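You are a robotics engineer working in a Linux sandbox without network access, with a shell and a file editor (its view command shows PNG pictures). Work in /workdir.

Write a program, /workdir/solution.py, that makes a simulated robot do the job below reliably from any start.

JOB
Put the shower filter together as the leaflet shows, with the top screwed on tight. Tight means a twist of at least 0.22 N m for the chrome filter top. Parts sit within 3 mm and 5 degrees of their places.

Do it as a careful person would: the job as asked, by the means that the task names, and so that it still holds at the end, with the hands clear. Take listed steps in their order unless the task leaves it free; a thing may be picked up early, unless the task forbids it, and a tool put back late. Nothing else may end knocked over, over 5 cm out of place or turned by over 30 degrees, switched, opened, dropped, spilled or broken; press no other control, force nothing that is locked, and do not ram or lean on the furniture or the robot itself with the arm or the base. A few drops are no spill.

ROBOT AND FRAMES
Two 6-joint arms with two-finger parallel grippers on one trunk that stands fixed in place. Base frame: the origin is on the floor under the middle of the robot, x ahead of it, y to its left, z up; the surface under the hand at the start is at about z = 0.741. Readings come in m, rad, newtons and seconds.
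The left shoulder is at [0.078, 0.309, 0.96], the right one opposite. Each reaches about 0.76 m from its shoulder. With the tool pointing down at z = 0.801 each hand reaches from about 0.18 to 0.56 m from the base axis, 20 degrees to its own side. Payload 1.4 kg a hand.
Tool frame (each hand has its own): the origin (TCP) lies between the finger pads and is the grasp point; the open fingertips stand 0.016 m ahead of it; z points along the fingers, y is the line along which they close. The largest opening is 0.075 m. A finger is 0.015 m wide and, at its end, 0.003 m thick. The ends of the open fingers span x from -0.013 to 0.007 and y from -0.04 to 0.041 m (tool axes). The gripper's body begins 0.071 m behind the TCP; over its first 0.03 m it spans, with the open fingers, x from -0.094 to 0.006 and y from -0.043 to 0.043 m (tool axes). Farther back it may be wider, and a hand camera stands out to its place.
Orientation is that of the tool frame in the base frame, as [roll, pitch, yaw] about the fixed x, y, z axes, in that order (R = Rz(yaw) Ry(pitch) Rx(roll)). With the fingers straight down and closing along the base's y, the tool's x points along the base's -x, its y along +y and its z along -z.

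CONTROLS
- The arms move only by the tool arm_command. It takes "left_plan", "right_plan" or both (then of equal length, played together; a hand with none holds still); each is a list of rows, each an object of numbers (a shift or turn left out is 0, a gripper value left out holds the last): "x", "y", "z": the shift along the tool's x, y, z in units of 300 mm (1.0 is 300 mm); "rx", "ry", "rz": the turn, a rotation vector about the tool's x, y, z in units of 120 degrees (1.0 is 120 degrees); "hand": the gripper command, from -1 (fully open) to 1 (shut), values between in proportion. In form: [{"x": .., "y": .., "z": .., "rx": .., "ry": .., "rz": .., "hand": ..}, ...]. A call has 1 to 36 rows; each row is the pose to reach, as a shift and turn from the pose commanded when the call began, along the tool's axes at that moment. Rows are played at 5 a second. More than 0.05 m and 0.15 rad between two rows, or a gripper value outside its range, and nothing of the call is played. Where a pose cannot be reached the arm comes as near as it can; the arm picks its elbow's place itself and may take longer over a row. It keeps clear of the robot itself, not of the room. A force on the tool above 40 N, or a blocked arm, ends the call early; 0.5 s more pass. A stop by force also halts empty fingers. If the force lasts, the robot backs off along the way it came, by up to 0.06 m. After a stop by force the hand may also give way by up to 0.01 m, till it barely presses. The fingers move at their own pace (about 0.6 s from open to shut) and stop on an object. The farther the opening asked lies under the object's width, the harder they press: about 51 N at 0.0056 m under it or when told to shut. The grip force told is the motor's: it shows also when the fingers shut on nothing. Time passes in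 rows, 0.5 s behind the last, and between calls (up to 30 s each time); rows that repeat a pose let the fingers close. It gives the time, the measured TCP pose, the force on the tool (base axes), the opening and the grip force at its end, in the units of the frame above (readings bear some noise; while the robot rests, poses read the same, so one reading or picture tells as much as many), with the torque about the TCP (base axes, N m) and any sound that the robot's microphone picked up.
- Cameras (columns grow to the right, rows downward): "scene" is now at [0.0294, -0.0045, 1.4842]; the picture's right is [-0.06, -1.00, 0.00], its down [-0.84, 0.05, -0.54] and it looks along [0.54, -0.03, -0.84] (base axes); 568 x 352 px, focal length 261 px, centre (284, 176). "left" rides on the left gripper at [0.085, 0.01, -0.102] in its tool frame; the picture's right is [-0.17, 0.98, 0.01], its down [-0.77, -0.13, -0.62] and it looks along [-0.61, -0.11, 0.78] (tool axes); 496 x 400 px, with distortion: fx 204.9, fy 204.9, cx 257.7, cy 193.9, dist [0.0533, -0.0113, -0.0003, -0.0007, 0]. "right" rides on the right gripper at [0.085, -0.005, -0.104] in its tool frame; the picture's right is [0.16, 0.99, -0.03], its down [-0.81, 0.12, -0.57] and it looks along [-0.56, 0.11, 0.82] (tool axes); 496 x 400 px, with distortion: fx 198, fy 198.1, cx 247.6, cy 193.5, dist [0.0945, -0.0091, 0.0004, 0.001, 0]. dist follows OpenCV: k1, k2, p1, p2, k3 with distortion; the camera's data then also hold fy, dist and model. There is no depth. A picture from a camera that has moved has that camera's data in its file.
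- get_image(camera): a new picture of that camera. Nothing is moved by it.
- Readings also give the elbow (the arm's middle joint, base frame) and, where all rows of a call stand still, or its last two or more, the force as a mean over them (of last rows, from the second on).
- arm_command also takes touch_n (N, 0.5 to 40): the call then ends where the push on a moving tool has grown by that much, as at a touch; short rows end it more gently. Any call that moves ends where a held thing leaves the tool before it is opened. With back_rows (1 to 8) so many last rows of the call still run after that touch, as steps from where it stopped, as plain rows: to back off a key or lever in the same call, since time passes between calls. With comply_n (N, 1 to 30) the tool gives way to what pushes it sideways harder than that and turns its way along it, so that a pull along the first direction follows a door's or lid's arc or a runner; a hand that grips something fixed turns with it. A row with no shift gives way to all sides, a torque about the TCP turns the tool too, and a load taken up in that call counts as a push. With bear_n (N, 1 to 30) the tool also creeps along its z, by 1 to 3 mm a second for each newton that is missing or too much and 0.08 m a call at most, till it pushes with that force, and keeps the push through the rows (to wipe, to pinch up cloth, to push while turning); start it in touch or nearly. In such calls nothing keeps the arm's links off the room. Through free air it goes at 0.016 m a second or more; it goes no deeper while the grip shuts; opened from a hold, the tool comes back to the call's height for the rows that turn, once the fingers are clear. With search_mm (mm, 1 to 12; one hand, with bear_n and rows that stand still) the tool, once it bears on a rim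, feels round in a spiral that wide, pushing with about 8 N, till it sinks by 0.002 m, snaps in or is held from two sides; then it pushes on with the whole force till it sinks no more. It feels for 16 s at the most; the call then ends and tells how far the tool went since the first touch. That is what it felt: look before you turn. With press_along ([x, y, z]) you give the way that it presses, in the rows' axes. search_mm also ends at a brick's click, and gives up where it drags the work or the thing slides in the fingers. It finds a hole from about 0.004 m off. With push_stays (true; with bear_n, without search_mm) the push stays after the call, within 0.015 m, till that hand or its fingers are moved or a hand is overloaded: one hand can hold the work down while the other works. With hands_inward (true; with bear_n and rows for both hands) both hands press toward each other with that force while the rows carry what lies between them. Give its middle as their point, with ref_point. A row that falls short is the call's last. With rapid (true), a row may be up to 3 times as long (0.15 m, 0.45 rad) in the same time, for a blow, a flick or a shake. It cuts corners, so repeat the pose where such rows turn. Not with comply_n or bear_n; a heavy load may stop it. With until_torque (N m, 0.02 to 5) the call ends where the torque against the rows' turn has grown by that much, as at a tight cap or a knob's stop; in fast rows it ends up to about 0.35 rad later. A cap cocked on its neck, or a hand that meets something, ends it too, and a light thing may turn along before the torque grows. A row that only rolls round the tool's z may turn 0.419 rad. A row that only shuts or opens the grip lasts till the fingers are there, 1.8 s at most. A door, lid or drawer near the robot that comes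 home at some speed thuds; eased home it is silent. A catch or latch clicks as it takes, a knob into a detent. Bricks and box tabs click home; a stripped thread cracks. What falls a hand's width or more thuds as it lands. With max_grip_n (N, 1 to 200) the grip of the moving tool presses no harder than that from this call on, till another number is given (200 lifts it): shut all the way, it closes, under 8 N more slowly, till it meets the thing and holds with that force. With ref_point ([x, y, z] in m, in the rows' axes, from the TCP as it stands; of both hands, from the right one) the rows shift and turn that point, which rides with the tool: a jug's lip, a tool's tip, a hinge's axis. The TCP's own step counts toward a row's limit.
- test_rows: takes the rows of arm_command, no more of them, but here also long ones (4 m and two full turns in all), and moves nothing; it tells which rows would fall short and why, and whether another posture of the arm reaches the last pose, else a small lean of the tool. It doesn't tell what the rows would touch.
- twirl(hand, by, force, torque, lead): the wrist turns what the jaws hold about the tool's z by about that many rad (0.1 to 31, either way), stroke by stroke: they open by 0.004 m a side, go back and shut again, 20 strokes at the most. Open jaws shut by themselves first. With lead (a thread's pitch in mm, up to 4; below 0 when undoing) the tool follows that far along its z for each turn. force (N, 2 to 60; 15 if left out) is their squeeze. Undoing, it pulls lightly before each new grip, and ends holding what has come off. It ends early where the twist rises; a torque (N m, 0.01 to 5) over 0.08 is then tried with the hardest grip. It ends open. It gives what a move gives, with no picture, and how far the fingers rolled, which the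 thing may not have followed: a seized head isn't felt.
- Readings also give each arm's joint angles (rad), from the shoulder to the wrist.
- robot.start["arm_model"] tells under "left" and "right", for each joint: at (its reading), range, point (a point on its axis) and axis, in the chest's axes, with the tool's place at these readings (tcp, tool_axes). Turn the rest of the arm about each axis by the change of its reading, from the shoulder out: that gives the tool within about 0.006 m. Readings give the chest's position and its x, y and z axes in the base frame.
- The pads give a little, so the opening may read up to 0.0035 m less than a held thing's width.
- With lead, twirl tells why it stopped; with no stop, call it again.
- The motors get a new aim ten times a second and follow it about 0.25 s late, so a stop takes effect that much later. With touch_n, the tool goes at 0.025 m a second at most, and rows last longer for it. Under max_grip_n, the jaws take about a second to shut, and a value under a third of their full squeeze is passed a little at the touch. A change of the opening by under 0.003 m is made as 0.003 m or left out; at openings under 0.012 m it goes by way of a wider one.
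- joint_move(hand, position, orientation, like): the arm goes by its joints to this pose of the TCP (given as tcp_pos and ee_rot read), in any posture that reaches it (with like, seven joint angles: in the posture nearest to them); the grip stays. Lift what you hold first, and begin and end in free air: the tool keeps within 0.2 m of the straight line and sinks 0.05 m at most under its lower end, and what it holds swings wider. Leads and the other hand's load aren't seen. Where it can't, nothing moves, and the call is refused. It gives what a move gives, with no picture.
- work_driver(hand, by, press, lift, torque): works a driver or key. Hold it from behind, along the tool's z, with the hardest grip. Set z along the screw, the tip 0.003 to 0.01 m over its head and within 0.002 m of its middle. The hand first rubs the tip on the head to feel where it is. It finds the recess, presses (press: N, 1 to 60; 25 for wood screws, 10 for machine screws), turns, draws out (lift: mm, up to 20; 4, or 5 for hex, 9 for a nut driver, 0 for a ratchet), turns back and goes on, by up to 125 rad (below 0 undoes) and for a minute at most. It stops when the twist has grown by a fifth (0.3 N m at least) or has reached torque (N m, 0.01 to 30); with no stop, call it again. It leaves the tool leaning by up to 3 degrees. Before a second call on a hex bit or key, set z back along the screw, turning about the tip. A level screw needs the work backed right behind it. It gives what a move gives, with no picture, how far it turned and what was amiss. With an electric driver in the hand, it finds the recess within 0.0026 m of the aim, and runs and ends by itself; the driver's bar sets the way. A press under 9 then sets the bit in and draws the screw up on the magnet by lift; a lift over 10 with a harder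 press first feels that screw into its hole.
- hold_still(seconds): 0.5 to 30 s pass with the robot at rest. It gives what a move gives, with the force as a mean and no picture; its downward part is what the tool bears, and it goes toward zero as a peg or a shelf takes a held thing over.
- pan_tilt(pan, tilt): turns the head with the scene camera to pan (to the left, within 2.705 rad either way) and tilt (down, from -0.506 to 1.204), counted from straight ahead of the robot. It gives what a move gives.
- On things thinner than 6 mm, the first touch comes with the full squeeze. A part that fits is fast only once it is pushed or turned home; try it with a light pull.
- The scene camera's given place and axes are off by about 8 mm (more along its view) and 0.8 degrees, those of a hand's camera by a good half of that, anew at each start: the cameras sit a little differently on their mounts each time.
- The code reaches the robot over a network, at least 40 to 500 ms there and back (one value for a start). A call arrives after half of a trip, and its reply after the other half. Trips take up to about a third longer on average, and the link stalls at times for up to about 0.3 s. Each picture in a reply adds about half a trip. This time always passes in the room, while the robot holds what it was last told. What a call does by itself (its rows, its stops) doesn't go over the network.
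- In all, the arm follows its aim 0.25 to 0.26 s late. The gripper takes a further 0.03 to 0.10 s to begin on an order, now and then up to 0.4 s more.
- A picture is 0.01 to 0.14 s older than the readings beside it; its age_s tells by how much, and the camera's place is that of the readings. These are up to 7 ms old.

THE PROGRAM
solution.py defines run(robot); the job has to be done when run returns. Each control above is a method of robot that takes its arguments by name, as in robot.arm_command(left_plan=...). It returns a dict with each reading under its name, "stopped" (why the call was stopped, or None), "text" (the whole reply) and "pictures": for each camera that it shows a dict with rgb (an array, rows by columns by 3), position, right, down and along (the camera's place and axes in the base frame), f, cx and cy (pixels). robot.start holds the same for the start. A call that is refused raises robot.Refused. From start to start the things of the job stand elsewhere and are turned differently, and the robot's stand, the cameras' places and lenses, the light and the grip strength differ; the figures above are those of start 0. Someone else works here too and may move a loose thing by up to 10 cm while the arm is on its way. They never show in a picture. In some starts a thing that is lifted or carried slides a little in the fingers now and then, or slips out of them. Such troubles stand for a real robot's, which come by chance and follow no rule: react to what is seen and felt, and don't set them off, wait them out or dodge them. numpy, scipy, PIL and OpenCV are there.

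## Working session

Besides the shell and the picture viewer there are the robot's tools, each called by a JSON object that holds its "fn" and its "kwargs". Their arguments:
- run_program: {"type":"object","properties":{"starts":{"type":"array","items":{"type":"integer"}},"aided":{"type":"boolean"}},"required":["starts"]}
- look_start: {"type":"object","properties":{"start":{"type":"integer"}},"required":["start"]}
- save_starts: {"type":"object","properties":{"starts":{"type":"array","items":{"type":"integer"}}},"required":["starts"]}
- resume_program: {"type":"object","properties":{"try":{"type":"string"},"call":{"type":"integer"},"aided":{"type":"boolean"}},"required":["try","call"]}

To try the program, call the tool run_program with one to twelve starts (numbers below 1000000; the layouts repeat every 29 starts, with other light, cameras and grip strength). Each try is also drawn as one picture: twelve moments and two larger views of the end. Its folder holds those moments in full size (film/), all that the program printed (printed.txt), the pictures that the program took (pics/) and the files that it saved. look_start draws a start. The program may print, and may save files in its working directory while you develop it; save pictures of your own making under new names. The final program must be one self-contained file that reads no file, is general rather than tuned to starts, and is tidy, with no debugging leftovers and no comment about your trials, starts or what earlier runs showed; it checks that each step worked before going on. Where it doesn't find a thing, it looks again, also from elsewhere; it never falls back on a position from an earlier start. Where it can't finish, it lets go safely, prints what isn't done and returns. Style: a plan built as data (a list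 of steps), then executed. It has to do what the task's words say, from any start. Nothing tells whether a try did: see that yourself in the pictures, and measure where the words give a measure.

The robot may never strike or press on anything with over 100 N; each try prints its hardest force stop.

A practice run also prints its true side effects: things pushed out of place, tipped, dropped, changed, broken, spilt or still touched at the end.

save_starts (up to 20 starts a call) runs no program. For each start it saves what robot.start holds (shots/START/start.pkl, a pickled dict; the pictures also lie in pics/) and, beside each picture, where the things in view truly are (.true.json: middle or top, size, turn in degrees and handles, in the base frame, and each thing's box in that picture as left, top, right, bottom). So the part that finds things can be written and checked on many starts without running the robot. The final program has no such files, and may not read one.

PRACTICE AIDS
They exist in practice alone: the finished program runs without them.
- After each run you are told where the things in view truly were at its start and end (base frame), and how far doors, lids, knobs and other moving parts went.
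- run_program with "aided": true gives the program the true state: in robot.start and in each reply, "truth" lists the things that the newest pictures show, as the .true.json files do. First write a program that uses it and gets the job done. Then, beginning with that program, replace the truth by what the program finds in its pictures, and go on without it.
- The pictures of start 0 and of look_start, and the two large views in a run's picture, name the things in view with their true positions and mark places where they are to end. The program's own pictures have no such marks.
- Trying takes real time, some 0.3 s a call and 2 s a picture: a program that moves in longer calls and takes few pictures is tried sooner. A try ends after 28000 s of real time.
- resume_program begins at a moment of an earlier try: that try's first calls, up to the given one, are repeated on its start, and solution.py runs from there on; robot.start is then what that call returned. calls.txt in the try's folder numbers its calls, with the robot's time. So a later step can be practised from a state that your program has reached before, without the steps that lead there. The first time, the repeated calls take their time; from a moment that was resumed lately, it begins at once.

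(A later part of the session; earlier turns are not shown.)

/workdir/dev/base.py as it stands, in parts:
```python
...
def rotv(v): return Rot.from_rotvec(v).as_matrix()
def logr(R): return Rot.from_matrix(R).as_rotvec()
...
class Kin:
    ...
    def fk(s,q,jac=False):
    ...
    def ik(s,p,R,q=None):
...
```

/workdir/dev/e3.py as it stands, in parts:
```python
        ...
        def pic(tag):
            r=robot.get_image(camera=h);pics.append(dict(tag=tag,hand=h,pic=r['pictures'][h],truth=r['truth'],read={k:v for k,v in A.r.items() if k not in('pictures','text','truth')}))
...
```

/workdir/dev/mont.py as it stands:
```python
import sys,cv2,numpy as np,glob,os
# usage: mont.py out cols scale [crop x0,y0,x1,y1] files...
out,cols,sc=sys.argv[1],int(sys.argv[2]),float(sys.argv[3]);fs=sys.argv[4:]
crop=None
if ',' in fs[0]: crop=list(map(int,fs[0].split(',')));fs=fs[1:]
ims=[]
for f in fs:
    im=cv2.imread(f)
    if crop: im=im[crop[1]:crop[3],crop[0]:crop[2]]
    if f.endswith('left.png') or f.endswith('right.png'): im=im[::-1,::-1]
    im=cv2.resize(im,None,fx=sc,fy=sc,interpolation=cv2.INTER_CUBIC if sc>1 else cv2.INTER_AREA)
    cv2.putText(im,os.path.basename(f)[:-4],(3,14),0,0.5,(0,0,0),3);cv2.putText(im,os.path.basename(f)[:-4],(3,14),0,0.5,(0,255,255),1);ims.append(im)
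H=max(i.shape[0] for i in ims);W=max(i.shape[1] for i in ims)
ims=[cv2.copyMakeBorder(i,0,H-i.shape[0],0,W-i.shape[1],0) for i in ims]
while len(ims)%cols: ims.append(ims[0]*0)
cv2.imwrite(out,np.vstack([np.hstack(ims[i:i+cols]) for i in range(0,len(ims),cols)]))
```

{"fn": "run_program", "kwargs": {"starts": [6,1], "aided": true}}

```text
start 6: the program ran to its end; ended at 240 s after 152 calls; force stops 0; side effects: none; picture: runs/006_start6/film.png
truly, at the start (base frame, m): chrome filter foot middle [0.43, -0.014, 0.786], turned -143.0 degrees; blue sealing washer middle [0.453, -0.177, 0.751], turned -64.0 degrees; mineral cartridge middle [0.459, 0.173, 0.751], turned -120.0 degrees; cotton cartridge middle [0.544, 0.156, 0.751], turned -134.0 degrees; carbon cartridge middle [0.452, 0.103, 0.751], turned 24.0 degrees; clear filter shell middle [0.539, -0.159, 0.773], turned -168.0 degrees; chrome filter top middle [0.466, -0.271, 0.759], turned 52.0 degrees; green filter tray middle [0.5, -0.229, 0.741], turned -89.0 degrees; blue cartridge tray middle [0.493, 0.171, 0.741], turned -82.0 degrees
truly, at the end (base frame, m): chrome filter foot middle [0.43, -0.014, 0.786], turned -143.0 degrees; blue sealing washer middle [0.453, -0.177, 0.751], turned -64.0 degrees; mineral cartridge middle [0.459, 0.173, 0.751], turned -120.0 degrees; cotton cartridge middle [0.544, 0.156, 0.751], turned -134.0 degrees; carbon cartridge middle [0.452, 0.103, 0.751], turned 24.0 degrees; clear filter shell middle [0.539, -0.159, 0.773], turned -168.0 degrees; chrome filter top middle [0.466, -0.271, 0.759], turned 52.0 degrees; green filter tray middle [0.5, -0.229, 0.741], turned -89.0 degrees; blue cartridge tray middle [0.493, 0.171, 0.741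], turned -82.0 degrees
 0.7] open 0.075 None []
left t 187.1 cmd [0.4884 0.1649 0.9214] err [-0.5027 -1.9809  4.8849] rot [-0.46 -0.78 -0.56] f [-2.2  0.5 -1.1] open 0.075 None []
left t 191.4 cmd [0.5484 0.1408 0.8954] err [-0.3381  3.4876 -4.2199] rot [0.45 0.41 0.83] f [ 3.5 -2.1  1.1] open 0.075 None []
left t 193.6 cmd [0.4664 0.1306 0.9585] err [ 3.0209  2.8106 -2.2767] rot [ 0.8   0.26 -0.21] f [ 2.9 -1.   0.9] open 0.075 None []
left t 195.9 cmd [0.4514 0.0084 0.9498] err [1.4162 3.7147 4.616 ] rot [-0.32 -0.71  0.69] f [-3.3  2.9 -2.4] open 0.075 None []
left t 199.4 cmd [0.4461 0.2336 0.9144] err [ 0.8315 -1.7155  3.1465] rot [-0.55 -0.64 -0.63] f [-0.6  0.   0.3] open 0.075 None []
left t 202.6 cmd [0.5164 0.1674 0.8942] err [-0.4737  0.33   -5.4018] rot [0.   1.   0.45] f [ 2.6 -1.2  0.4] open 0.075 None []
left t 204.5 cmd [0.4717 0.1147 0.888 ] err [-0.4801  2.532  -3.0164] rot [0.32 0.1  0.47] f [-1.6  1.2 -0.6] open 0.075 None []
left t 207.9 cmd [ 0.3791 -0.0303  0.9273] err [0.1382 0.595  3.869 ] rot [-0.6  -0.32 -0.23] f [-0.4  1.4  0.7] open 0.075 None []
left t 211.0 cmd [0.4586 0.2102 0.8982] err [ 1.1846 -0.4018  1.5443] rot [ 0.31 -0.28  0.23] f [ 1.6 -0.3  1.1] open 0.075 None []
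left t 212.8 cmd [0.4877 0.1947 0.9387] err [-4.9543  1.1596 -9.9938] rot [ 0.86  1.54 -0.3 ] f [ 0.5 -0.3 -0.9] open 0.075 None []
left t 215.2 cmd [0.4642 0.1145 0.9207] err [0.5208 3.3983 1.9559] rot [ 0.3  -0.38  0.04] f [-0.1  0.2  0.2] open 0.075 None []
left t 218.3 cmd [ 0.3832 -0.0189  0.9333] err [ 0.3689  2.2756 -5.5779] rot [1.01 0.93 0.57] f [ 2.3 -1.   0.1] open 0.075 None []
left t 221.5 cmd [0.441  0.2003 0.888 ] err [-0.9833 -1.4279  1.6537] rot [-0.45  0.03 -0.62] f [-3.9  0.9  0.8] open 0.075 None []
left t 223.8 cmd [0.5577 0.1502 0.9368] err [-2.4944  3.4597  3.7546] rot [0.26 0.22 0.51] f [-3.6  1.8 -0.6] open 0.075 None []
left t 228.0 cmd [0.4568 0.1643 0.9169] err [ 4.3776  1.3681 -3.2392] rot [ 0.25 -0.35  0.88] f [ 2.5 -1.8  0.4] open 0.075 None []
left t 230.3 cmd [0.3695 0.0555 0.9092] err [ 0.1223  0.8899 -1.0191] rot [ 0.15  0.68 -0.22] f [ 2.4  0.  -0.4] open 0.075 None []
left t 233.5 cmd [0.4063 0.1844 0.9569] err [-1.7114 -2.0622  0.9193] rot [-0.38 -0.09 -1.04] f [-2.1  0.9 -1.1] open 0.075 None []
left t 236.1 cmd [0.5412 0.15   0.8932] err [-0.6903 -0.9513  3.2629] rot [ 0.27 -0.43  0.12] f [-6.4  2.  -1.9] open 0.075 None []
left t 240.1 cmd [0.28 0.42 0.95] err [ 5.2  0.2 -0.3] rot [-0.2  -0.4   0.43] f [ 1.7  1.1 -0.2] open 0.075 None []

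start 1: the program ran to its end; ended at 232 s after 152 calls; force stops 0; side effects: none; picture: runs/006_start1/film.png
truly, at the start (base frame, m): chrome filter foot middle [0.506, 0.047, 0.791], turned 20.0 degrees; blue sealing washer middle [0.44, -0.167, 0.751], turned -58.0 degrees; cotton cartridge middle [0.476, 0.162, 0.753], turned 87.0 degrees; carbon cartridge middle [0.543, 0.197, 0.753], turned -45.0 degrees; mineral cartridge middle [0.451, 0.218, 0.753], turned 73.0 degrees; clear filter shell middle [0.515, -0.147, 0.777], turned 133.0 degrees; chrome filter top middle [0.431, -0.253, 0.761], turned 65.0 degrees; green filter tray middle [0.485, -0.207, 0.742], turned -82.0 degrees; blue cartridge tray middle [0.512, 0.212, 0.742], turned -78.0 degrees
truly, at the end (base frame, m): chrome filter foot middle [0.506, 0.047, 0.791], turned 20.0 degrees; blue sealing washer middle [0.44, -0.167, 0.751], turned -58.0 degrees; cotton cartridge middle [0.476, 0.162, 0.753], turned 87.0 degrees; carbon cartridge middle [0.543, 0.197, 0.753], turned -45.0 degrees; mineral cartridge middle [0.451, 0.218, 0.753], turned 73.0 degrees; clear filter shell middle [0.515, -0.147, 0.777], turned 133.0 degrees; chrome filter top middle [0.431, -0.253, 0.761], turned 65.0 degrees; green filter tray middle [0.485, -0.207, 0.742], turned -82.0 degrees; blue cartridge tray middle [0.512, 0.212, 0.742], turned -78.0 degrees
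8] open 0.075 None []
left t 182.4 cmd [0.4558 0.2793 0.9169] err [ 3.7776 -1.1319 -2.7392] rot [0.3  0.06 0.37] f [ 2.3 -0.4  0. ] open 0.075 None []
left t 184.3 cmd [0.4155 0.2315 0.9092] err [ 0.0223  1.1899 -1.8191] rot [-0.24  0.76 -0.26] f [ 1.9 -0.1  1.4] open 0.075 None []
left t 186.9 cmd [0.4903 0.2084 0.9569] err [-0.7114  1.7378  2.6193] rot [-0.5  -0.33 -0.2 ] f [-4.7  2.  -1.3] open 0.075 None []
left t 189.5 cmd [0.5032 0.041  0.8932] err [1.3097 0.8487 5.3629] rot [-0.34 -1.02  0.63] f [-3.2  2.5 -1. ] open 0.075 None []
left t 192.6 cmd [0.4504 0.2295 0.94  ] err [ 3.6015 -1.152  -3.3665] rot [-0.04  0.14 -0.73] f [ 3.4 -1.3  1.2] open 0.075 None []
left t 195.7 cmd [0.4289 0.1625 0.9372] err [-0.6152  0.8302  1.8216] rot [-0.92 -0.17  0.71] f [-2.6  2.4 -1.8] open 0.075 None []
left t 199.3 cmd [0.5261 0.1829 0.9215] err [ 0.7784 -0.1825  3.911 ] rot [ 0.4  -0.58 -0.5 ] f [0.8 0.1 0.2] open 0.075 None []
left t 201.4 cmd [0.5297 0.0782 0.8974] err [-0.7566  0.8674 -7.2587] rot [-0.03  1.12 -0.76] f [ 3.8 -1.5  0.1] open 0.075 None []
left t 204.1 cmd [0.4008 0.2244 0.9442] err [ 2.8776 -1.4716 -2.4634] rot [ 0.5  -0.12  0.13] f [ 2.4 -0.7  0. ] open 0.075 None []
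left t 206.2 cmd [0.4566 0.1504 0.9013] err [ 0.8027 -0.449   3.92  ] rot [-0.93 -0.55  0.59] f [-4.   1.7 -0.5] open 0.075 None []
left t 208.1 cmd [0.4797 0.1897 0.9466] err [-0.9424 -0.6735 -4.592 ] rot [0.69 0.79 0.25] f [ 2.7 -0.9  0.4] open 0.075 None []
left t 210.2 cmd [0.4918 0.0783 0.9318] err [ 0.1721 -0.6705  4.6073] rot [-0.69 -0.26  0.39] f [-4.5  0.6 -2.4] open 0.075 None []
left t 213.5 cmd [0.4356 0.2268 0.9308] err [-1.4749 -3.1658 -3.3099] rot [-0.35  0.86  0.07] f [ 2.9 -0.4  0.8] open 0.075 None []
left t 217.3 cmd [0.4488 0.1477 0.8911] err [-0.0025  0.7015 -3.0993] rot [ 0.14  0.7  -0.38] f [ 1.8 -1.2 -0.1] open 0.075 None []
left t 220.8 cmd [0.4742 0.2187 0.8987] err [-0.2101 -3.6992 -3.6034] rot [-0.16  0.82  0.21] f [ 1.9 -0.8 -0.6] open 0.075 None []
left t 223.4 cmd [0.4964 0.0655 0.9475] err [1.413  2.616  3.4462] rot [-0.09 -0.53  0.51] f [-6.5  2.3 -3.2] open 0.075 None []
left t 226.5 cmd [0.425  0.2106 0.9226] err [ 2.4301 -2.6444 -3.9703] rot [ 0.11  0.38 -0.76] f [ 3.4 -0.9  0. ] open 0.075 None []
left t 229.1 cmd [0.4203 0.2306 0.9175] err [-0.2002 -2.1262 -2.2418] rot [-0.18  0.94 -0.84] f [ 2.3 -0.4 -0.4] open 0.075 None []
left t 232.0 cmd [0.28 0.42 0.95] err [-0.7 -2.9 -4.7] rot [-0.89  0.51  0.32] f [ 0.6  0.4 -1.3] open 0.075 None []
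```

```bash
cd /workdir; grep REP runs/006_start*/printed.txt; cat > dev/ba.py <<'E'
import sys; sys.path.insert(0,'dev')
from base import *
from scipy.optimize import least_squares
def undist(pic,uv):
    K=np.array([[pic['f'],0,pic['cx']],[0,pic.get('fy',pic['f']),pic['cy']],[0,0,1]])
    return cv2.undistortPointsIter(np.asarray(uv,float).reshape(-1,1,2),K,np.array(pic.get('dist',np.zeros(5)),float),None,None,(3,30,1e-9))[:,0]
pics,st=pickle.load(open(sys.argv[1],'rb'))
for h in ('right','left'):
    P=[p for p in pics if p['hand']==h and p['tag']=='cal'];K=Kin(st,h)
    G=np.array([cv2.cvtColor(p['pic']['rgb'],cv2.COLOR_RGB2GRAY) for p in P])
    mask=cv2.erode((np.median(G,0)>85).astype(np.uint8),np.ones((15,15)))
    sift=cv2.SIFT_create(contrastThreshold=0.01)
    F=[sift.detectAndCompute(g,mask) for g in G]
    print([len(f[0]) for f in F])
    X=[];
    for p in P:
        r=p['read'];tp=np.array(r[h+'_tcp_pos']);tR=Rot.from_euler('xyz',r[h+'_ee_rot']).as_matrix();c=p['pic']
        p['q']=K.ik(tp,tR,np.array(r[h+'_joint angles'])[[0,1,3,4,5,6]])[0]
        p['C']=np.array([c['right'],c['down'],c['along']]).T;p['c']=c['position']
        X.append(np.r_[tR.T@(p['c']-tp),logr(tR.T@p['C'])])
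    X=np.array(X);print('mount',X.mean(0),X.std(0));X=X.mean(0)
    M=[];bf=cv2.BFMatcher()
    U=[np.c_[undist(p['pic'],[k.pt for k in f[0]]),np.ones(len(f[0]))] for p,f in zip(P,F)]
    U=[u/np.linalg.norm(u,axis=1)[:,None] for u in U]
    for i in range(len(P)):
        for j in range(i):
            for a,b in bf.knnMatch(F[i][1],F[j][1],k=2):
                if a.distance<0.7*b.distance: M.append((i,j,*U[i][a.queryIdx],*U[j][a.trainIdx]))
    M=np.array(M);I=M[:,0].astype(int);J=M[:,1].astype(int);A=M[:,2:5];B=M[:,5:8];print(len(M))
    def poses(x):
        out=[]
        for p in P:
            q=p['q'];_,_,Jc=K.fk(q,True)
            dq=x[:6].copy();dq[1:4]+=x[12:15]*(Jc[2,1:4]-[-.42,-.22,0])
            tp,tR=K.fk(q+dq)
            out.append(np.c_[tR@rotv(x[9:12])@rotv(X[3:]),tp+tR@(X[:3]+x[6:9])])
        return np.array(out)
    def res(x,sig):
        T=poses(x);a=np.einsum('nij,nj->ni',T[I,:,:3],A);b=np.einsum('nij,nj->ni',T[J,:,:3],B);t=T[I,:,3]-T[J,:,3]
        n1=np.cross(t,a);n2=np.cross(t,b)
        e=(n1*b).sum(1)/np.sqrt((n1**2).sum(1)+(n2**2).sum(1))*210
        return np.r_[e,x/sig*0.3]
    for name,sig in (('joints+mount',np.r_[.001,[.06]*5,[.004]*3,[.008]*3,[1e-5]*3]),('mount only',np.r_[[1e-5]*6,[.02]*3,[.1]*3,[1e-5]*3]),('all',np.r_[.001,[.06]*4,.001,[.02]*3,[.1]*3,[1e-5]*3]),('all+sag',np.r_[.001,[.06]*4,.001,[.02]*3,[.1]*3,[.2]*3])):
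        x=np.zeros(15)
        for fs in (5,1,.4): x=least_squares(res,x,args=(sig,),loss='cauchy',f_scale=fs,x_scale=sig).x
        e=np.abs(res(x,sig)[:len(M)])
        print(h,name,'med %.3f'%np.median(e),'inl %.2f'%(e<1).mean(),'dq',np.degrees(x[:6]).round(2),'dp',(x[6:9]*1000).round(1),'dr',np.degrees(x[9:12]).round(2),x[12:])
E
python3 dev/ba.py runs/006_start6/log.pkl; python3 dev/ba.py runs/006_start1/log.pkl
```

```text
runs/006_start1/printed.txt:REP right [-1.387   2.9595 -7.3   ] [-1.1108  3.1134 -7.1   ]
runs/006_start1/printed.txt:REP right [-0.4113  3.176  -4.4   ] [-1.4804  3.3406 -7.2   ]
runs/006_start1/printed.txt:REP right [-1.6932  3.7527 -7.3   ] [-0.6241  3.588  -5.7   ]
runs/006_start1/printed.txt:REP right [-0.8197  2.5659 -6.1   ] [-1.545   2.9583 -6.1   ]
runs/006_start1/printed.txt:REP right [0.0353 3.3957 0.1   ] [-0.3633  2.8117 -2.2   ]
runs/006_start1/printed.txt:REP right [-0.7433  3.2581 -1.7   ] [-0.4544  3.1294 -3.6   ]
runs/006_start1/printed.txt:REP right [-0.005   3.1199 -0.6   ] [-0.6988  2.8058 -2.9   ]
runs/006_start1/printed.txt:REP right [ 0.9155  2.9532 -0.2   ] [-0.2211  3.0441 -2.9   ]
runs/006_start1/printed.txt:REP right [-0.6979  2.8899 -2.4   ] [-0.4828  2.8287 -3.6   ]
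runs/006_start1/printed.txt:REP right [-0.8594  2.8503 -5.1   ] [-1.5721  2.9601 -6.7   ]
runs/006_start1/printed.txt:REP left [-2.7225  1.559  -7.7   ] [-1.8938  1.0973 -7.5   ]
runs/006_start1/printed.txt:REP left [ 0.1147  0.9052 -1.4   ] [-1.2433  0.6119 -4.3   ]
runs/006_start1/printed.txt:REP left [-0.7006  1.5784 -1.7   ] [-1.3521  1.2535 -4.    ]
runs/006_start1/printed.txt:REP left [-2.2358  1.5626 -4.    ] [-1.9722  1.1262 -5.6   ]
runs/006_start1/printed.txt:REP left [-2.8429  1.7573 -7.1   ] [-3.0031  1.3398 -7.5   ]
runs/006_start1/printed.txt:REP left [-2.2421  1.3384 -5.5   ] [-2.4761  0.8534 -6.8   ]
runs/006_start1/printed.txt:REP left [-2.4824  1.8294 -7.4   ] [-2.63    1.6944 -7.1   ]
runs/006_start1/printed.txt:REP left [-1.1642  1.7864 -1.    ] [-0.9617  1.5651 -2.7   ]
runs/006_start1/printed.txt:REP left [-0.4037  1.5863 -2.1   ] [-1.6878  1.3605 -5.1   ]
runs/006_start1/printed.txt:REP left [-1.2612  0.5662 -4.5   ] [-1.6239  0.3701 -5.9   ]
runs/006_start6/printed.txt:REP right [-2.2833  2.4241 -7.2   ] [-1.5706  2.3143 -6.2   ]
runs/006_start6/printed.txt:REP right [-0.6623  2.457  -4.3   ] [-1.0799  2.2968 -5.6   ]
runs/006_start6/printed.txt:REP right [-1.0587  2.2238 -5.7   ] [-2.0476  2.1797 -6.4   ]
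runs/006_start6/printed.txt:REP right [-1.9752  3.0806 -6.    ] [-1.5513  3.0995 -6.4   ]
runs/006_start6/printed.txt:REP right [-0.1546  2.8918 -1.3   ] [-0.7935  2.934  -3.9   ]
runs/006_start6/printed.txt:REP right [-0.8782  3.1105 -2.2   ] [-1.7808  2.7163 -5.2   ]
runs/006_start6/printed.txt:REP right [ 0.6042  2.1561 -1.    ] [-0.1823  2.3334 -2.9   ]
runs/006_start6/printed.txt:REP right [-0.4109  2.5401 -1.1   ] [-0.5585  2.6751 -3.1   ]
runs/006_start6/printed.txt:REP right [-0.7717  2.9574 -2.9   ] [-1.5456  2.852  -5.3   ]
runs/006_start6/printed.txt:REP right [-0.9332  2.9178 -5.4   ] [-1.4731  2.3275 -6.6   ]
runs/006_start6/printed.txt:REP left [-1.3533  2.1325 -7.    ] [-0.6469  2.101  -6.9   ]
runs/006_start6/printed.txt:REP left [-1.1674  1.4393 -4.7   ] [-1.0999  1.3655 -6.9   ]
runs/006_start6/printed.txt:REP left [-1.9079  1.6284 -7.    ] [-1.7118  1.2657 -7.7   ]
runs/006_start6/printed.txt:REP left [-1.3444  1.7666 -4.6   ] [-1.7071  1.5704 -6.6   ]
runs/006_start6/printed.txt:REP left [-1.5848  1.6554 -6.2   ] [-2.095   1.3243 -7.3   ]
runs/006_start6/printed.txt:REP left [-1.6613  1.5927 -7.8   ] [-0.6112  1.3335 -6.5   ]
runs/006_start6/printed.txt:REP left [-1.1307  1.5487 -4.9   ] [-1.2171  1.1986 -7.    ]
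runs/006_start6/printed.txt:REP left [-1.1432  1.3074 -3.9   ] [-1.3034  0.8899 -6.5   ]
runs/006_start6/printed.txt:REP left [-0.7621  1.7501 -4.4   ] [-0.9772  1.6889 -7.3   ]
runs/006_start6/printed.txt:REP left [-1.1486  2.0172 -5.1   ] [-1.3025  1.7409 -7.4   ]
[696, 635, 814, 571, 570, 636, 945, 739, 960, 809, 796, 777, 804, 678, 937, 622, 904, 670, 905, 919, 803, 528]
mount [ 0.0827 -0.0053 -0.104  -0.4337 -0.4847  1.4308] [0.0002 0.0002 0.0002 0.001  0.0012 0.0006]
8077
right joints+mount med 1.355 inl 0.45 dq [-0.    1.26  0.74 -1.9  -0.88  4.66] dp [-0.5 -1.6 -6. ] dr [-0.31 -0.21  0.09] [0. 0. 0.]
right mount only med 1.417 inl 0.42 dq [-0.   -0.   -0.   -0.   -0.85  0.  ] dp [ 0.6  7.3 -5.1] dr [-0.49 -0.54  4.86] [-0.  0.  0.]
right all med 1.356 inl 0.45 dq [ 0.    1.26  0.74 -1.9  -0.88  0.  ] dp [-0.4  8.7 -6. ] dr [-0.3  -0.23  4.75] [0. 0. 0.]
right all+sag med 1.326 inl 0.46 dq [ 0.   -0.02  1.55 -1.21 -0.86  0.  ] dp [-1.8  7.7 -7.8] dr [-0.38 -0.15  4.67] [-0.044   0.0767 -0.0139]
[458, 763, 674, 576, 621, 733, 837, 687, 510, 702, 665, 488, 584, 643, 774, 500, 492, 677, 647, 579, 575, 603]
mount [ 0.0815  0.0032 -0.1033 -0.4557 -0.5807  1.5102] [0.0002 0.0002 0.0002 0.0012 0.0011 0.0006]
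11756
left joints+mount med 0.679 inl 0.57 dq [-0.    1.49 -0.61 -3.73 -0.95 -1.48] dp [ 8.4 -0.  -0.8] dr [-0.33 -0.23  0.03] [-0.  0.  0.]
left mount only med 0.710 inl 0.57 dq [ 0.    0.   -0.   -4.07 -0.88 -0.  ] dp [9.4 2.9 0.4] dr [-0.36 -0.29  1.49] [-0.  0.  0.]
left all med 0.679 inl 0.57 dq [-0.    1.49 -0.61 -3.73 -0.95 -0.  ] dp [ 8.3  3.4 -0.8] dr [-0.32 -0.23  1.5 ] [-0.  0.  0.]
left all+sag med 0.672 inl 0.58 dq [-0.    0.18 -0.01 -3.08 -0.94 -0.  ] dp [ 7.   3.3 -1.7] dr [-0.32 -0.2   1.52] [-0.0373  0.0144  0.0364]
[484, 394, 511, 655, 542, 393, 722, 631, 613, 510, 633, 775, 612, 396, 602, 637, 457, 480, 793, 689, 667, 398]
mount [ 0.0802 -0.0059 -0.1073 -0.5438 -0.5103  1.5235] [0.0002 0.0002 0.0001 0.001  0.0008 0.0006]
7774
right joints+mount med 1.794 inl 0.41 dq [-0.    1.32  1.06 -0.17  3.64 -4.05] dp [-3.7 -5.2  1.5] dr [ 0.17 -0.47  0.04] [-0. -0. -0.]
right mount only med 1.839 inl 0.40 dq [-0.    0.    1.46  0.    3.51 -0.  ] dp [ -3.8 -13.5   2.1] dr [ 0.25 -0.61 -3.94] [-0. -0. -0.]
right all med 1.794 inl 0.41 dq [-0.    1.31  1.06 -0.17  3.64 -0.  ] dp [ -4.8 -13.7   1.5] dr [ 0.15 -0.47 -4.02] [-0. -0. -0.]
right all+sag med 1.790 inl 0.41 dq [ 0.   -0.32  1.78  0.68  3.67 -0.  ] dp [ -6.1 -12.5   0.8] dr [ 0.27 -0.37 -3.89] [-0.0483  0.0973 -0.0925]
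[357, 449, 543, 610, 346, 444, 531, 567, 508, 371, 647, 515, 495, 348, 524, 574, 430, 514, 407, 587, 365, 457]
mount [ 0.08    0.0034 -0.1027 -0.4789 -0.4967  1.5118] [0.0002 0.0002 0.0002 0.0005 0.0007 0.0006]
8032
left joints+mount med 1.357 inl 0.45 dq [ 0.    0.4   1.96  0.12  1.02 -0.6 ] dp [6.4 2.4 2.9] dr [ 0.06 -0.3  -0.05] [-0. -0. -0.]
left mount only med 1.357 inl 0.45 dq [-0.    0.    2.12  0.    0.98 -0.  ] dp [6.4 3.9 2.9] dr [ 0.07 -0.26  0.57] [-0. -0. -0.]
left all med 1.360 inl 0.45 dq [ 0.    0.4   1.96  0.12  1.02 -0.  ] dp [6.3 3.8 2.9] dr [ 0.07 -0.3   0.56] [-0. -0. -0.]
left all+sag med 1.297 inl 0.47 dq [ 0.   -1.5   2.7   1.12  1.04 -0.  ] dp [3.9 2.1 4.1] dr [-0.15 -0.08  0.47] [-0.0562  0.1429 -0.1722]
```

```bash
cd /workdir; cat > dev/sizes.py <<'E'
import json,numpy as np
rows=[];names=['chrome filter foot','blue sealing washer','carbon cartridge','clear filter shell','chrome filter top']
Z=[];XY=[]
for s in range(29):
    T={}
    for c in ['scene','left','right']:
        for t in json.load(open(f'shots/{s}/pics/000_{c}.true.json'))['things']: T[t['name']]=t
    rows.append([T[n]['size'][k] for n in names for k in (0,2)])
    Z.append([T[n]['foot_top_z'][0] for n in names])
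    if 'filter leaflet' in T: print(T['filter leaflet'])
rows=np.array(rows);s=rows.sum(1)/rows.sum(1).mean();m=rows.mean(0);k=0.06/m[0]
print((m*k*1000).round(2),(s/k).min(),(s/k).max(),(s/k).mean(),(rows-np.outer(s,m)).std(0)*1000)
Z=np.array(Z);print((Z-Z[:,:1]).mean(0),(Z-Z[:,:1]).std(0),Z[:,0].min(),Z[:,0].max())
E
python3 dev/sizes.py; P=runs/006_start6/pics; python3 dev/mont.py view/a.png 3 1.2 $(ls $P/*right.png | head -5 | tail -4) $(ls $P/*left.png | head -5 | tail -4)
```

```text
{'name': 'filter leaflet', 'centre': [0.719, 0.134, 0.876], 'size': [0.409, 0.188, 0.258], 'yaw': -88.0, 'tilt': 0, 'foot_top_z': [0.747, 1.005], 'box': [381, 279, 501, 404]}
[ 60.   103.99  52.22   4.95  44.4   21.3   52.49  66.14  59.08  36.96] 0.9510785981626403 1.1046070091867983 1.0103448275862068 [0.20977431 0.26216546 0.26903839 0.18846816 0.32400129 0.26291011
 0.26470309 0.26498642 0.21508082 0.24149872]
[0.         0.01310345 0.00617241 0.00617241 0.00617241] [0.         0.00080279 0.00037774 0.00037774 0.00037774] 0.732 0.749
```

View /workdir/view/a.png

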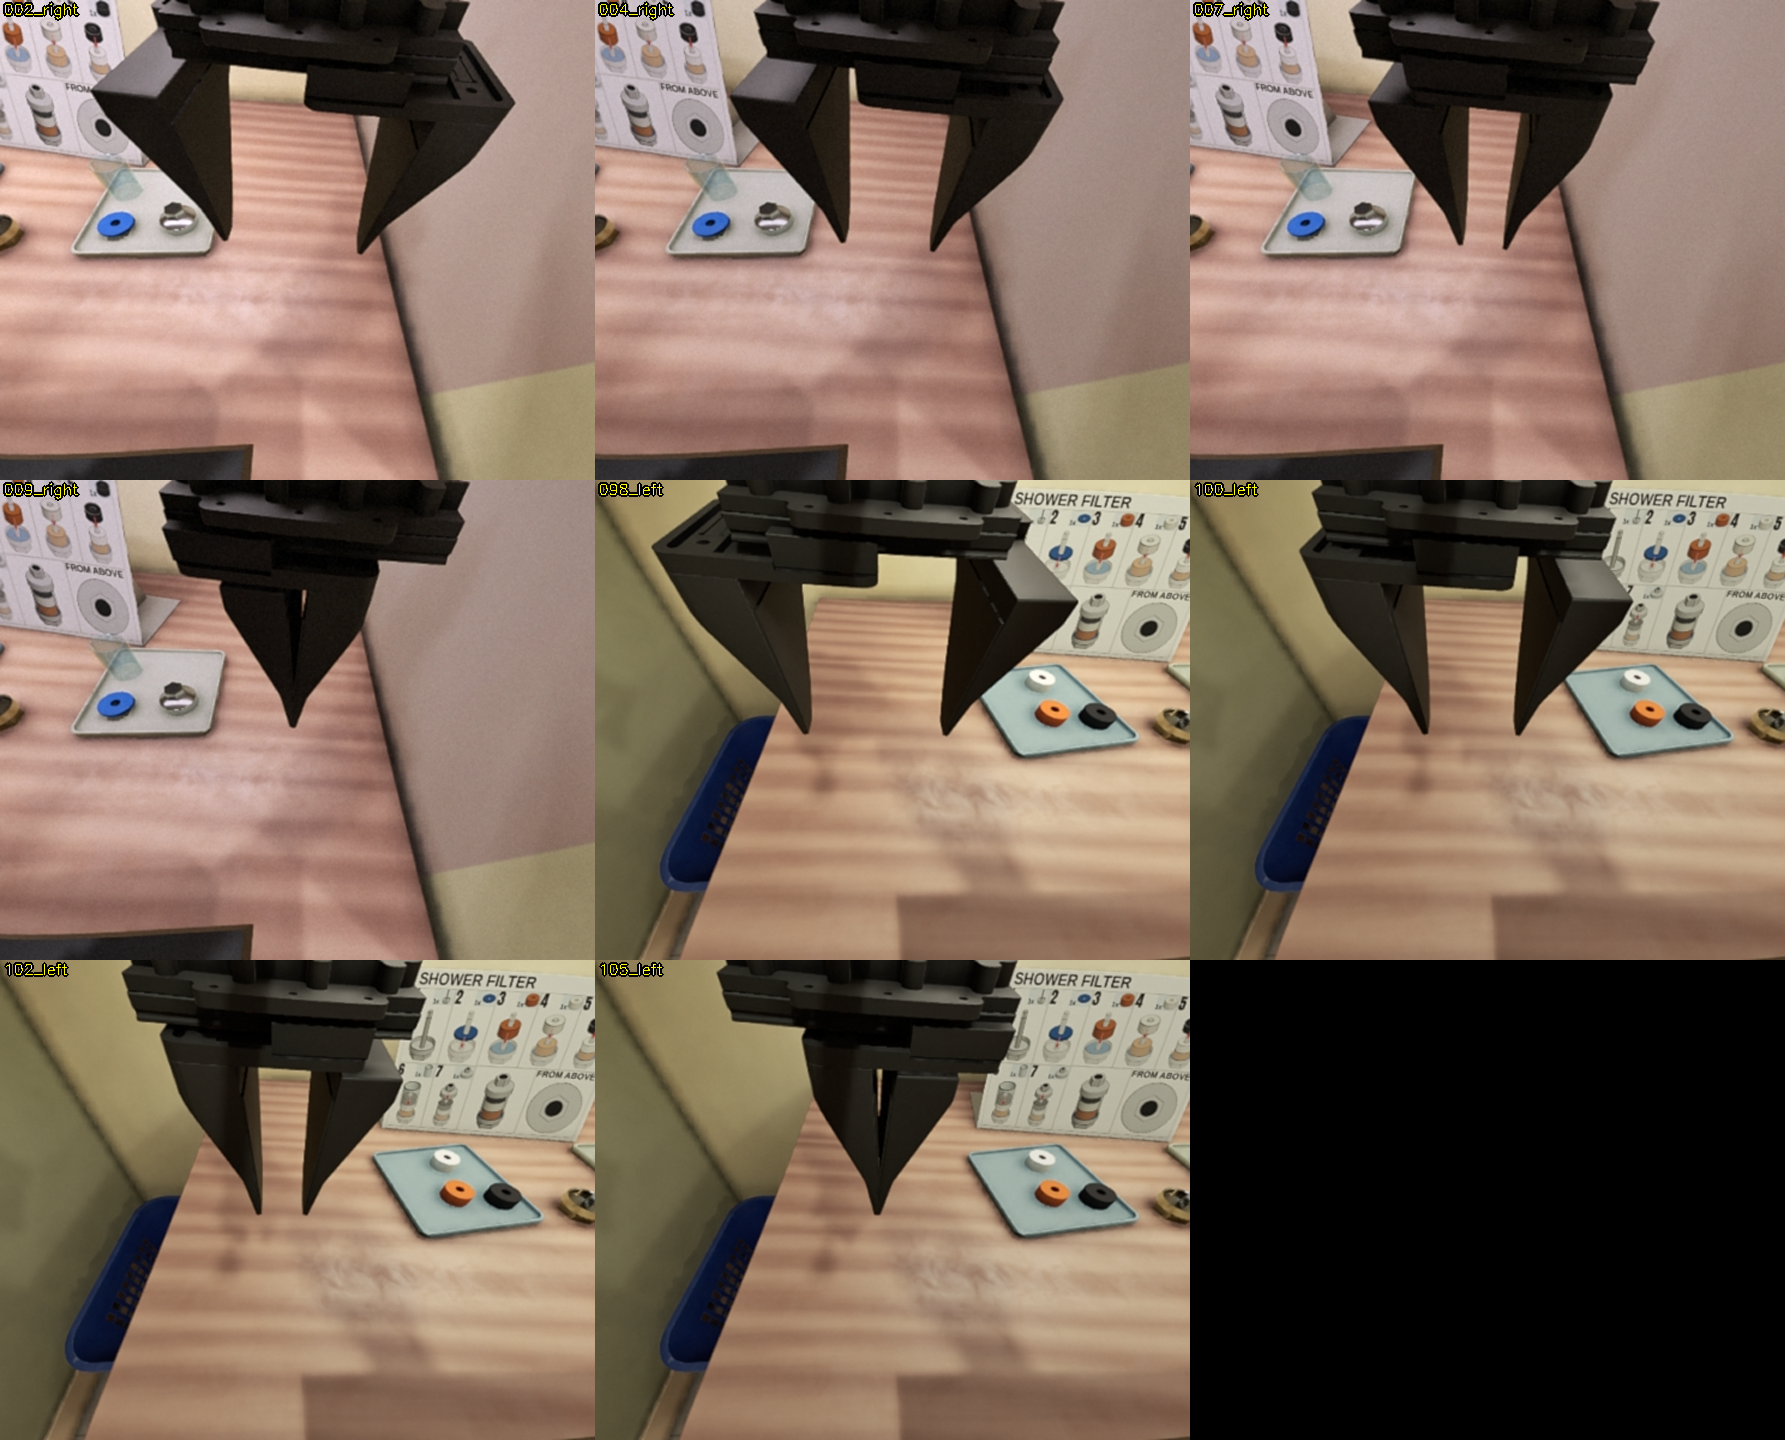

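```bash
cd /workdir; cat > dev/fing.py <<'E'
import sys; sys.path.insert(0,'dev')
from base import *
def proj(pic,Xc):
    K=np.array([[pic['f'],0,pic['cx']],[0,pic.get('fy',pic['f']),pic['cy']],[0,0,1]])
    return cv2.projectPoints(Xc.reshape(-1,3),np.zeros(3),np.zeros(3),K,np.array(pic['dist'],float))[0].reshape(Xc.shape[:-1]+(2,)).astype(np.float32)
th=np.radians(np.arange(28,76,0.1));u=np.arange(-1.1,1.1,0.002)
def rect(pic,r,h):
    tp=np.array(r[h+'_tcp_pos']);tR=Rot.from_euler('xyz',r[h+'_ee_rot']).as_matrix()
    C=tR.T@np.array([pic['right'],pic['down'],pic['along']]).T;c=tR.T@(pic['position']-tp)
    D=np.stack(np.broadcast_arrays(-np.sin(th)[:,None],u[None],np.cos(th)[:,None]),-1)
    m=proj(pic,D@C)
    return cv2.remap(pic['rgb'],m[...,0],m[...,1],cv2.INTER_CUBIC),c
if __name__=='__main__':
  ims=[]
  for f in ('006_start6','006_start1'):
    pics,st=pickle.load(open(f'runs/{f}/log.pkl','rb'))
    for h in ('right','left'):
        P=[p for p in pics if p['hand']==h and p['tag']=='fing']
        E=[];O=[]
        for p in P:
            im,c=rect(p['pic'],p['read'],h);g=im.max(2).astype(float);O.append(p['read'][h+'_opening'])
            if p is P[0]: ims.append((255*(im/255.)**.6).astype(np.uint8))
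            e=[]
            for row in g:
                t=95;k=np.nonzero((row[1:]>t)!=(row[:-1]>t))[0];x=u[k]+0.002*(t-row[k])/(row[k+1]-row[k]);e.append(x)
            E.append(e)
        print(f,h,c,O)
        for i in list(range(30,140,8))+list(range(140,400,20)):
            a=E[0][i];b=E[3][i];b=b[np.abs(b+c[1]/.14)<0.45];a=a[np.abs(a+c[1]/.14)<0.42+i*0.0018]
            if len(a)==4 and len(b)>=2:
                d=(O[0]-O[3])/((a[3]-a[0])-(b[-1]-b[0]));di=O[0]/(a[2]-a[1])
                pt=lambda d,uu:((c+d*np.array([-np.sin(th[i]),uu,np.cos(th[i])]))*1000).round(1)
                print('%.1f'%np.degrees(th[i]),pt(d,a[0]),pt(d,a[3]),'  in',pt(di,a[1]),pt(di,a[2]))
  cv2.imwrite('view/a.png',np.vstack([np.hstack(ims[:2]),np.hstack(ims[2:])])[::-1,:,::-1])
E
python3 dev/fing.py
```

```text
006_start6 right [ 0.0825 -0.0053 -0.1042] [0.075, 0.0491, 0.0231, 0.0]
40.6 [-51.3 -77.7  51.8] [-51.3  86.   51.8]   in [-11.7 -37.4   5.6] [-11.7  37.6   5.6]
41.4 [-45.1 -75.9  40.5] [-45.1  83.5  40.5]   in [-13.3 -37.3   4.5] [-13.3  37.7   4.5]
42.0 [-40.4 -74.6  32.3] [-40.4  81.5  32.3]   in [-14.3 -37.4   3.2] [-14.3  37.6   3.2]
44.0 [-28.5 -71.2  10.7] [-28.5  76.5  10.7]   in [-17.4 -37.3  -0.8] [-17.4  37.7  -0.8]
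46.0 [-18.6 -68.1  -6.6] [-18.6  72.2  -6.6]   in [-20.5 -37.3  -4.8] [-20.5  37.7  -4.8]
48.0 [-11.  -66.  -20.1] [-11.   69.  -20.1]   in [-23.  -37.5  -9.2] [-23.   37.5  -9.2]
50.0 [ -4.5 -63.9 -31.3] [ -4.5  66.4 -31.3]   in [-26.4 -37.  -12.8] [-26.4  38.  -12.8]
006_start6 left [ 0.0815  0.0033 -0.1035] [0.075, 0.0491, 0.0231, 0.0]
006_start1 right [ 0.0805 -0.0059 -0.1071] [0.075, 0.049, 0.0221, 0.0]
39.0 [-50.4 -87.4  54.5] [-50.4 109.6  54.5]   in [ -8.2 -32.7   2.5] [-8.2 42.3  2.5]
48.0 [-17.1 -74.8 -19.2] [-17.1  92.7 -19.2]   in [-19.8 -32.8 -16.8] [-19.8  42.2 -16.8]
52.0 [ -8.5 -71.8 -37.6] [ -8.5  88.4 -37.6]   in [-25.  -33.  -24.7] [-25.   42.  -24.7]
54.0 [ -6.5 -70.3 -43.9] [ -6.5  87.8 -43.9]   in [-27.7 -33.2 -28.5] [-27.7  41.8 -28.5]
56.0 [ -5.2 -69.4 -49.3] [ -5.2  86.3 -49.3]   in [-30.3 -33.3 -32.4] [-30.3  41.7 -32.4]
006_start1 left [ 0.08    0.0034 -0.1028] [0.075, 0.049, 0.023, 0.0]
34.2 [  6.5 -40.4   5.3] [ 6.5 38.4  5.3]   in [  3.2 -38.9  10.1] [ 3.2 36.1 10.1]
35.0 [  6.6 -41.    2. ] [ 6.6 39.   2. ]   in [  0.7 -38.9  10.4] [ 0.7 36.1 10.4]
48.0 [ -8.4 -63.4 -23.2] [ -8.4  66.2 -23.2]   in [-22.8 -38.7 -10.3] [-22.8  36.3 -10.3]
52.0 [ -1.3 -62.  -39.3] [ -1.3  60.1 -39.3]   in [-28.9 -38.3 -17.8] [-28.9  36.7 -17.8]
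54.0 [  7.2 -57.  -49.9] [  7.2  55.8 -49.9]   in [-30.7 -38.4 -22.4] [-30.7  36.6 -22.4]
56.0 [  7.2 -58.6 -53.7] [  7.2  57.3 -53.7]   in [-33.1 -38.4 -26.5] [-33.1  36.6 -26.5]
58.0 [  6.9 -60.4 -57.1] [  6.9  58.4 -57.1]   in [-35.4 -38.4 -30.7] [-35.4  36.6 -30.7]
```

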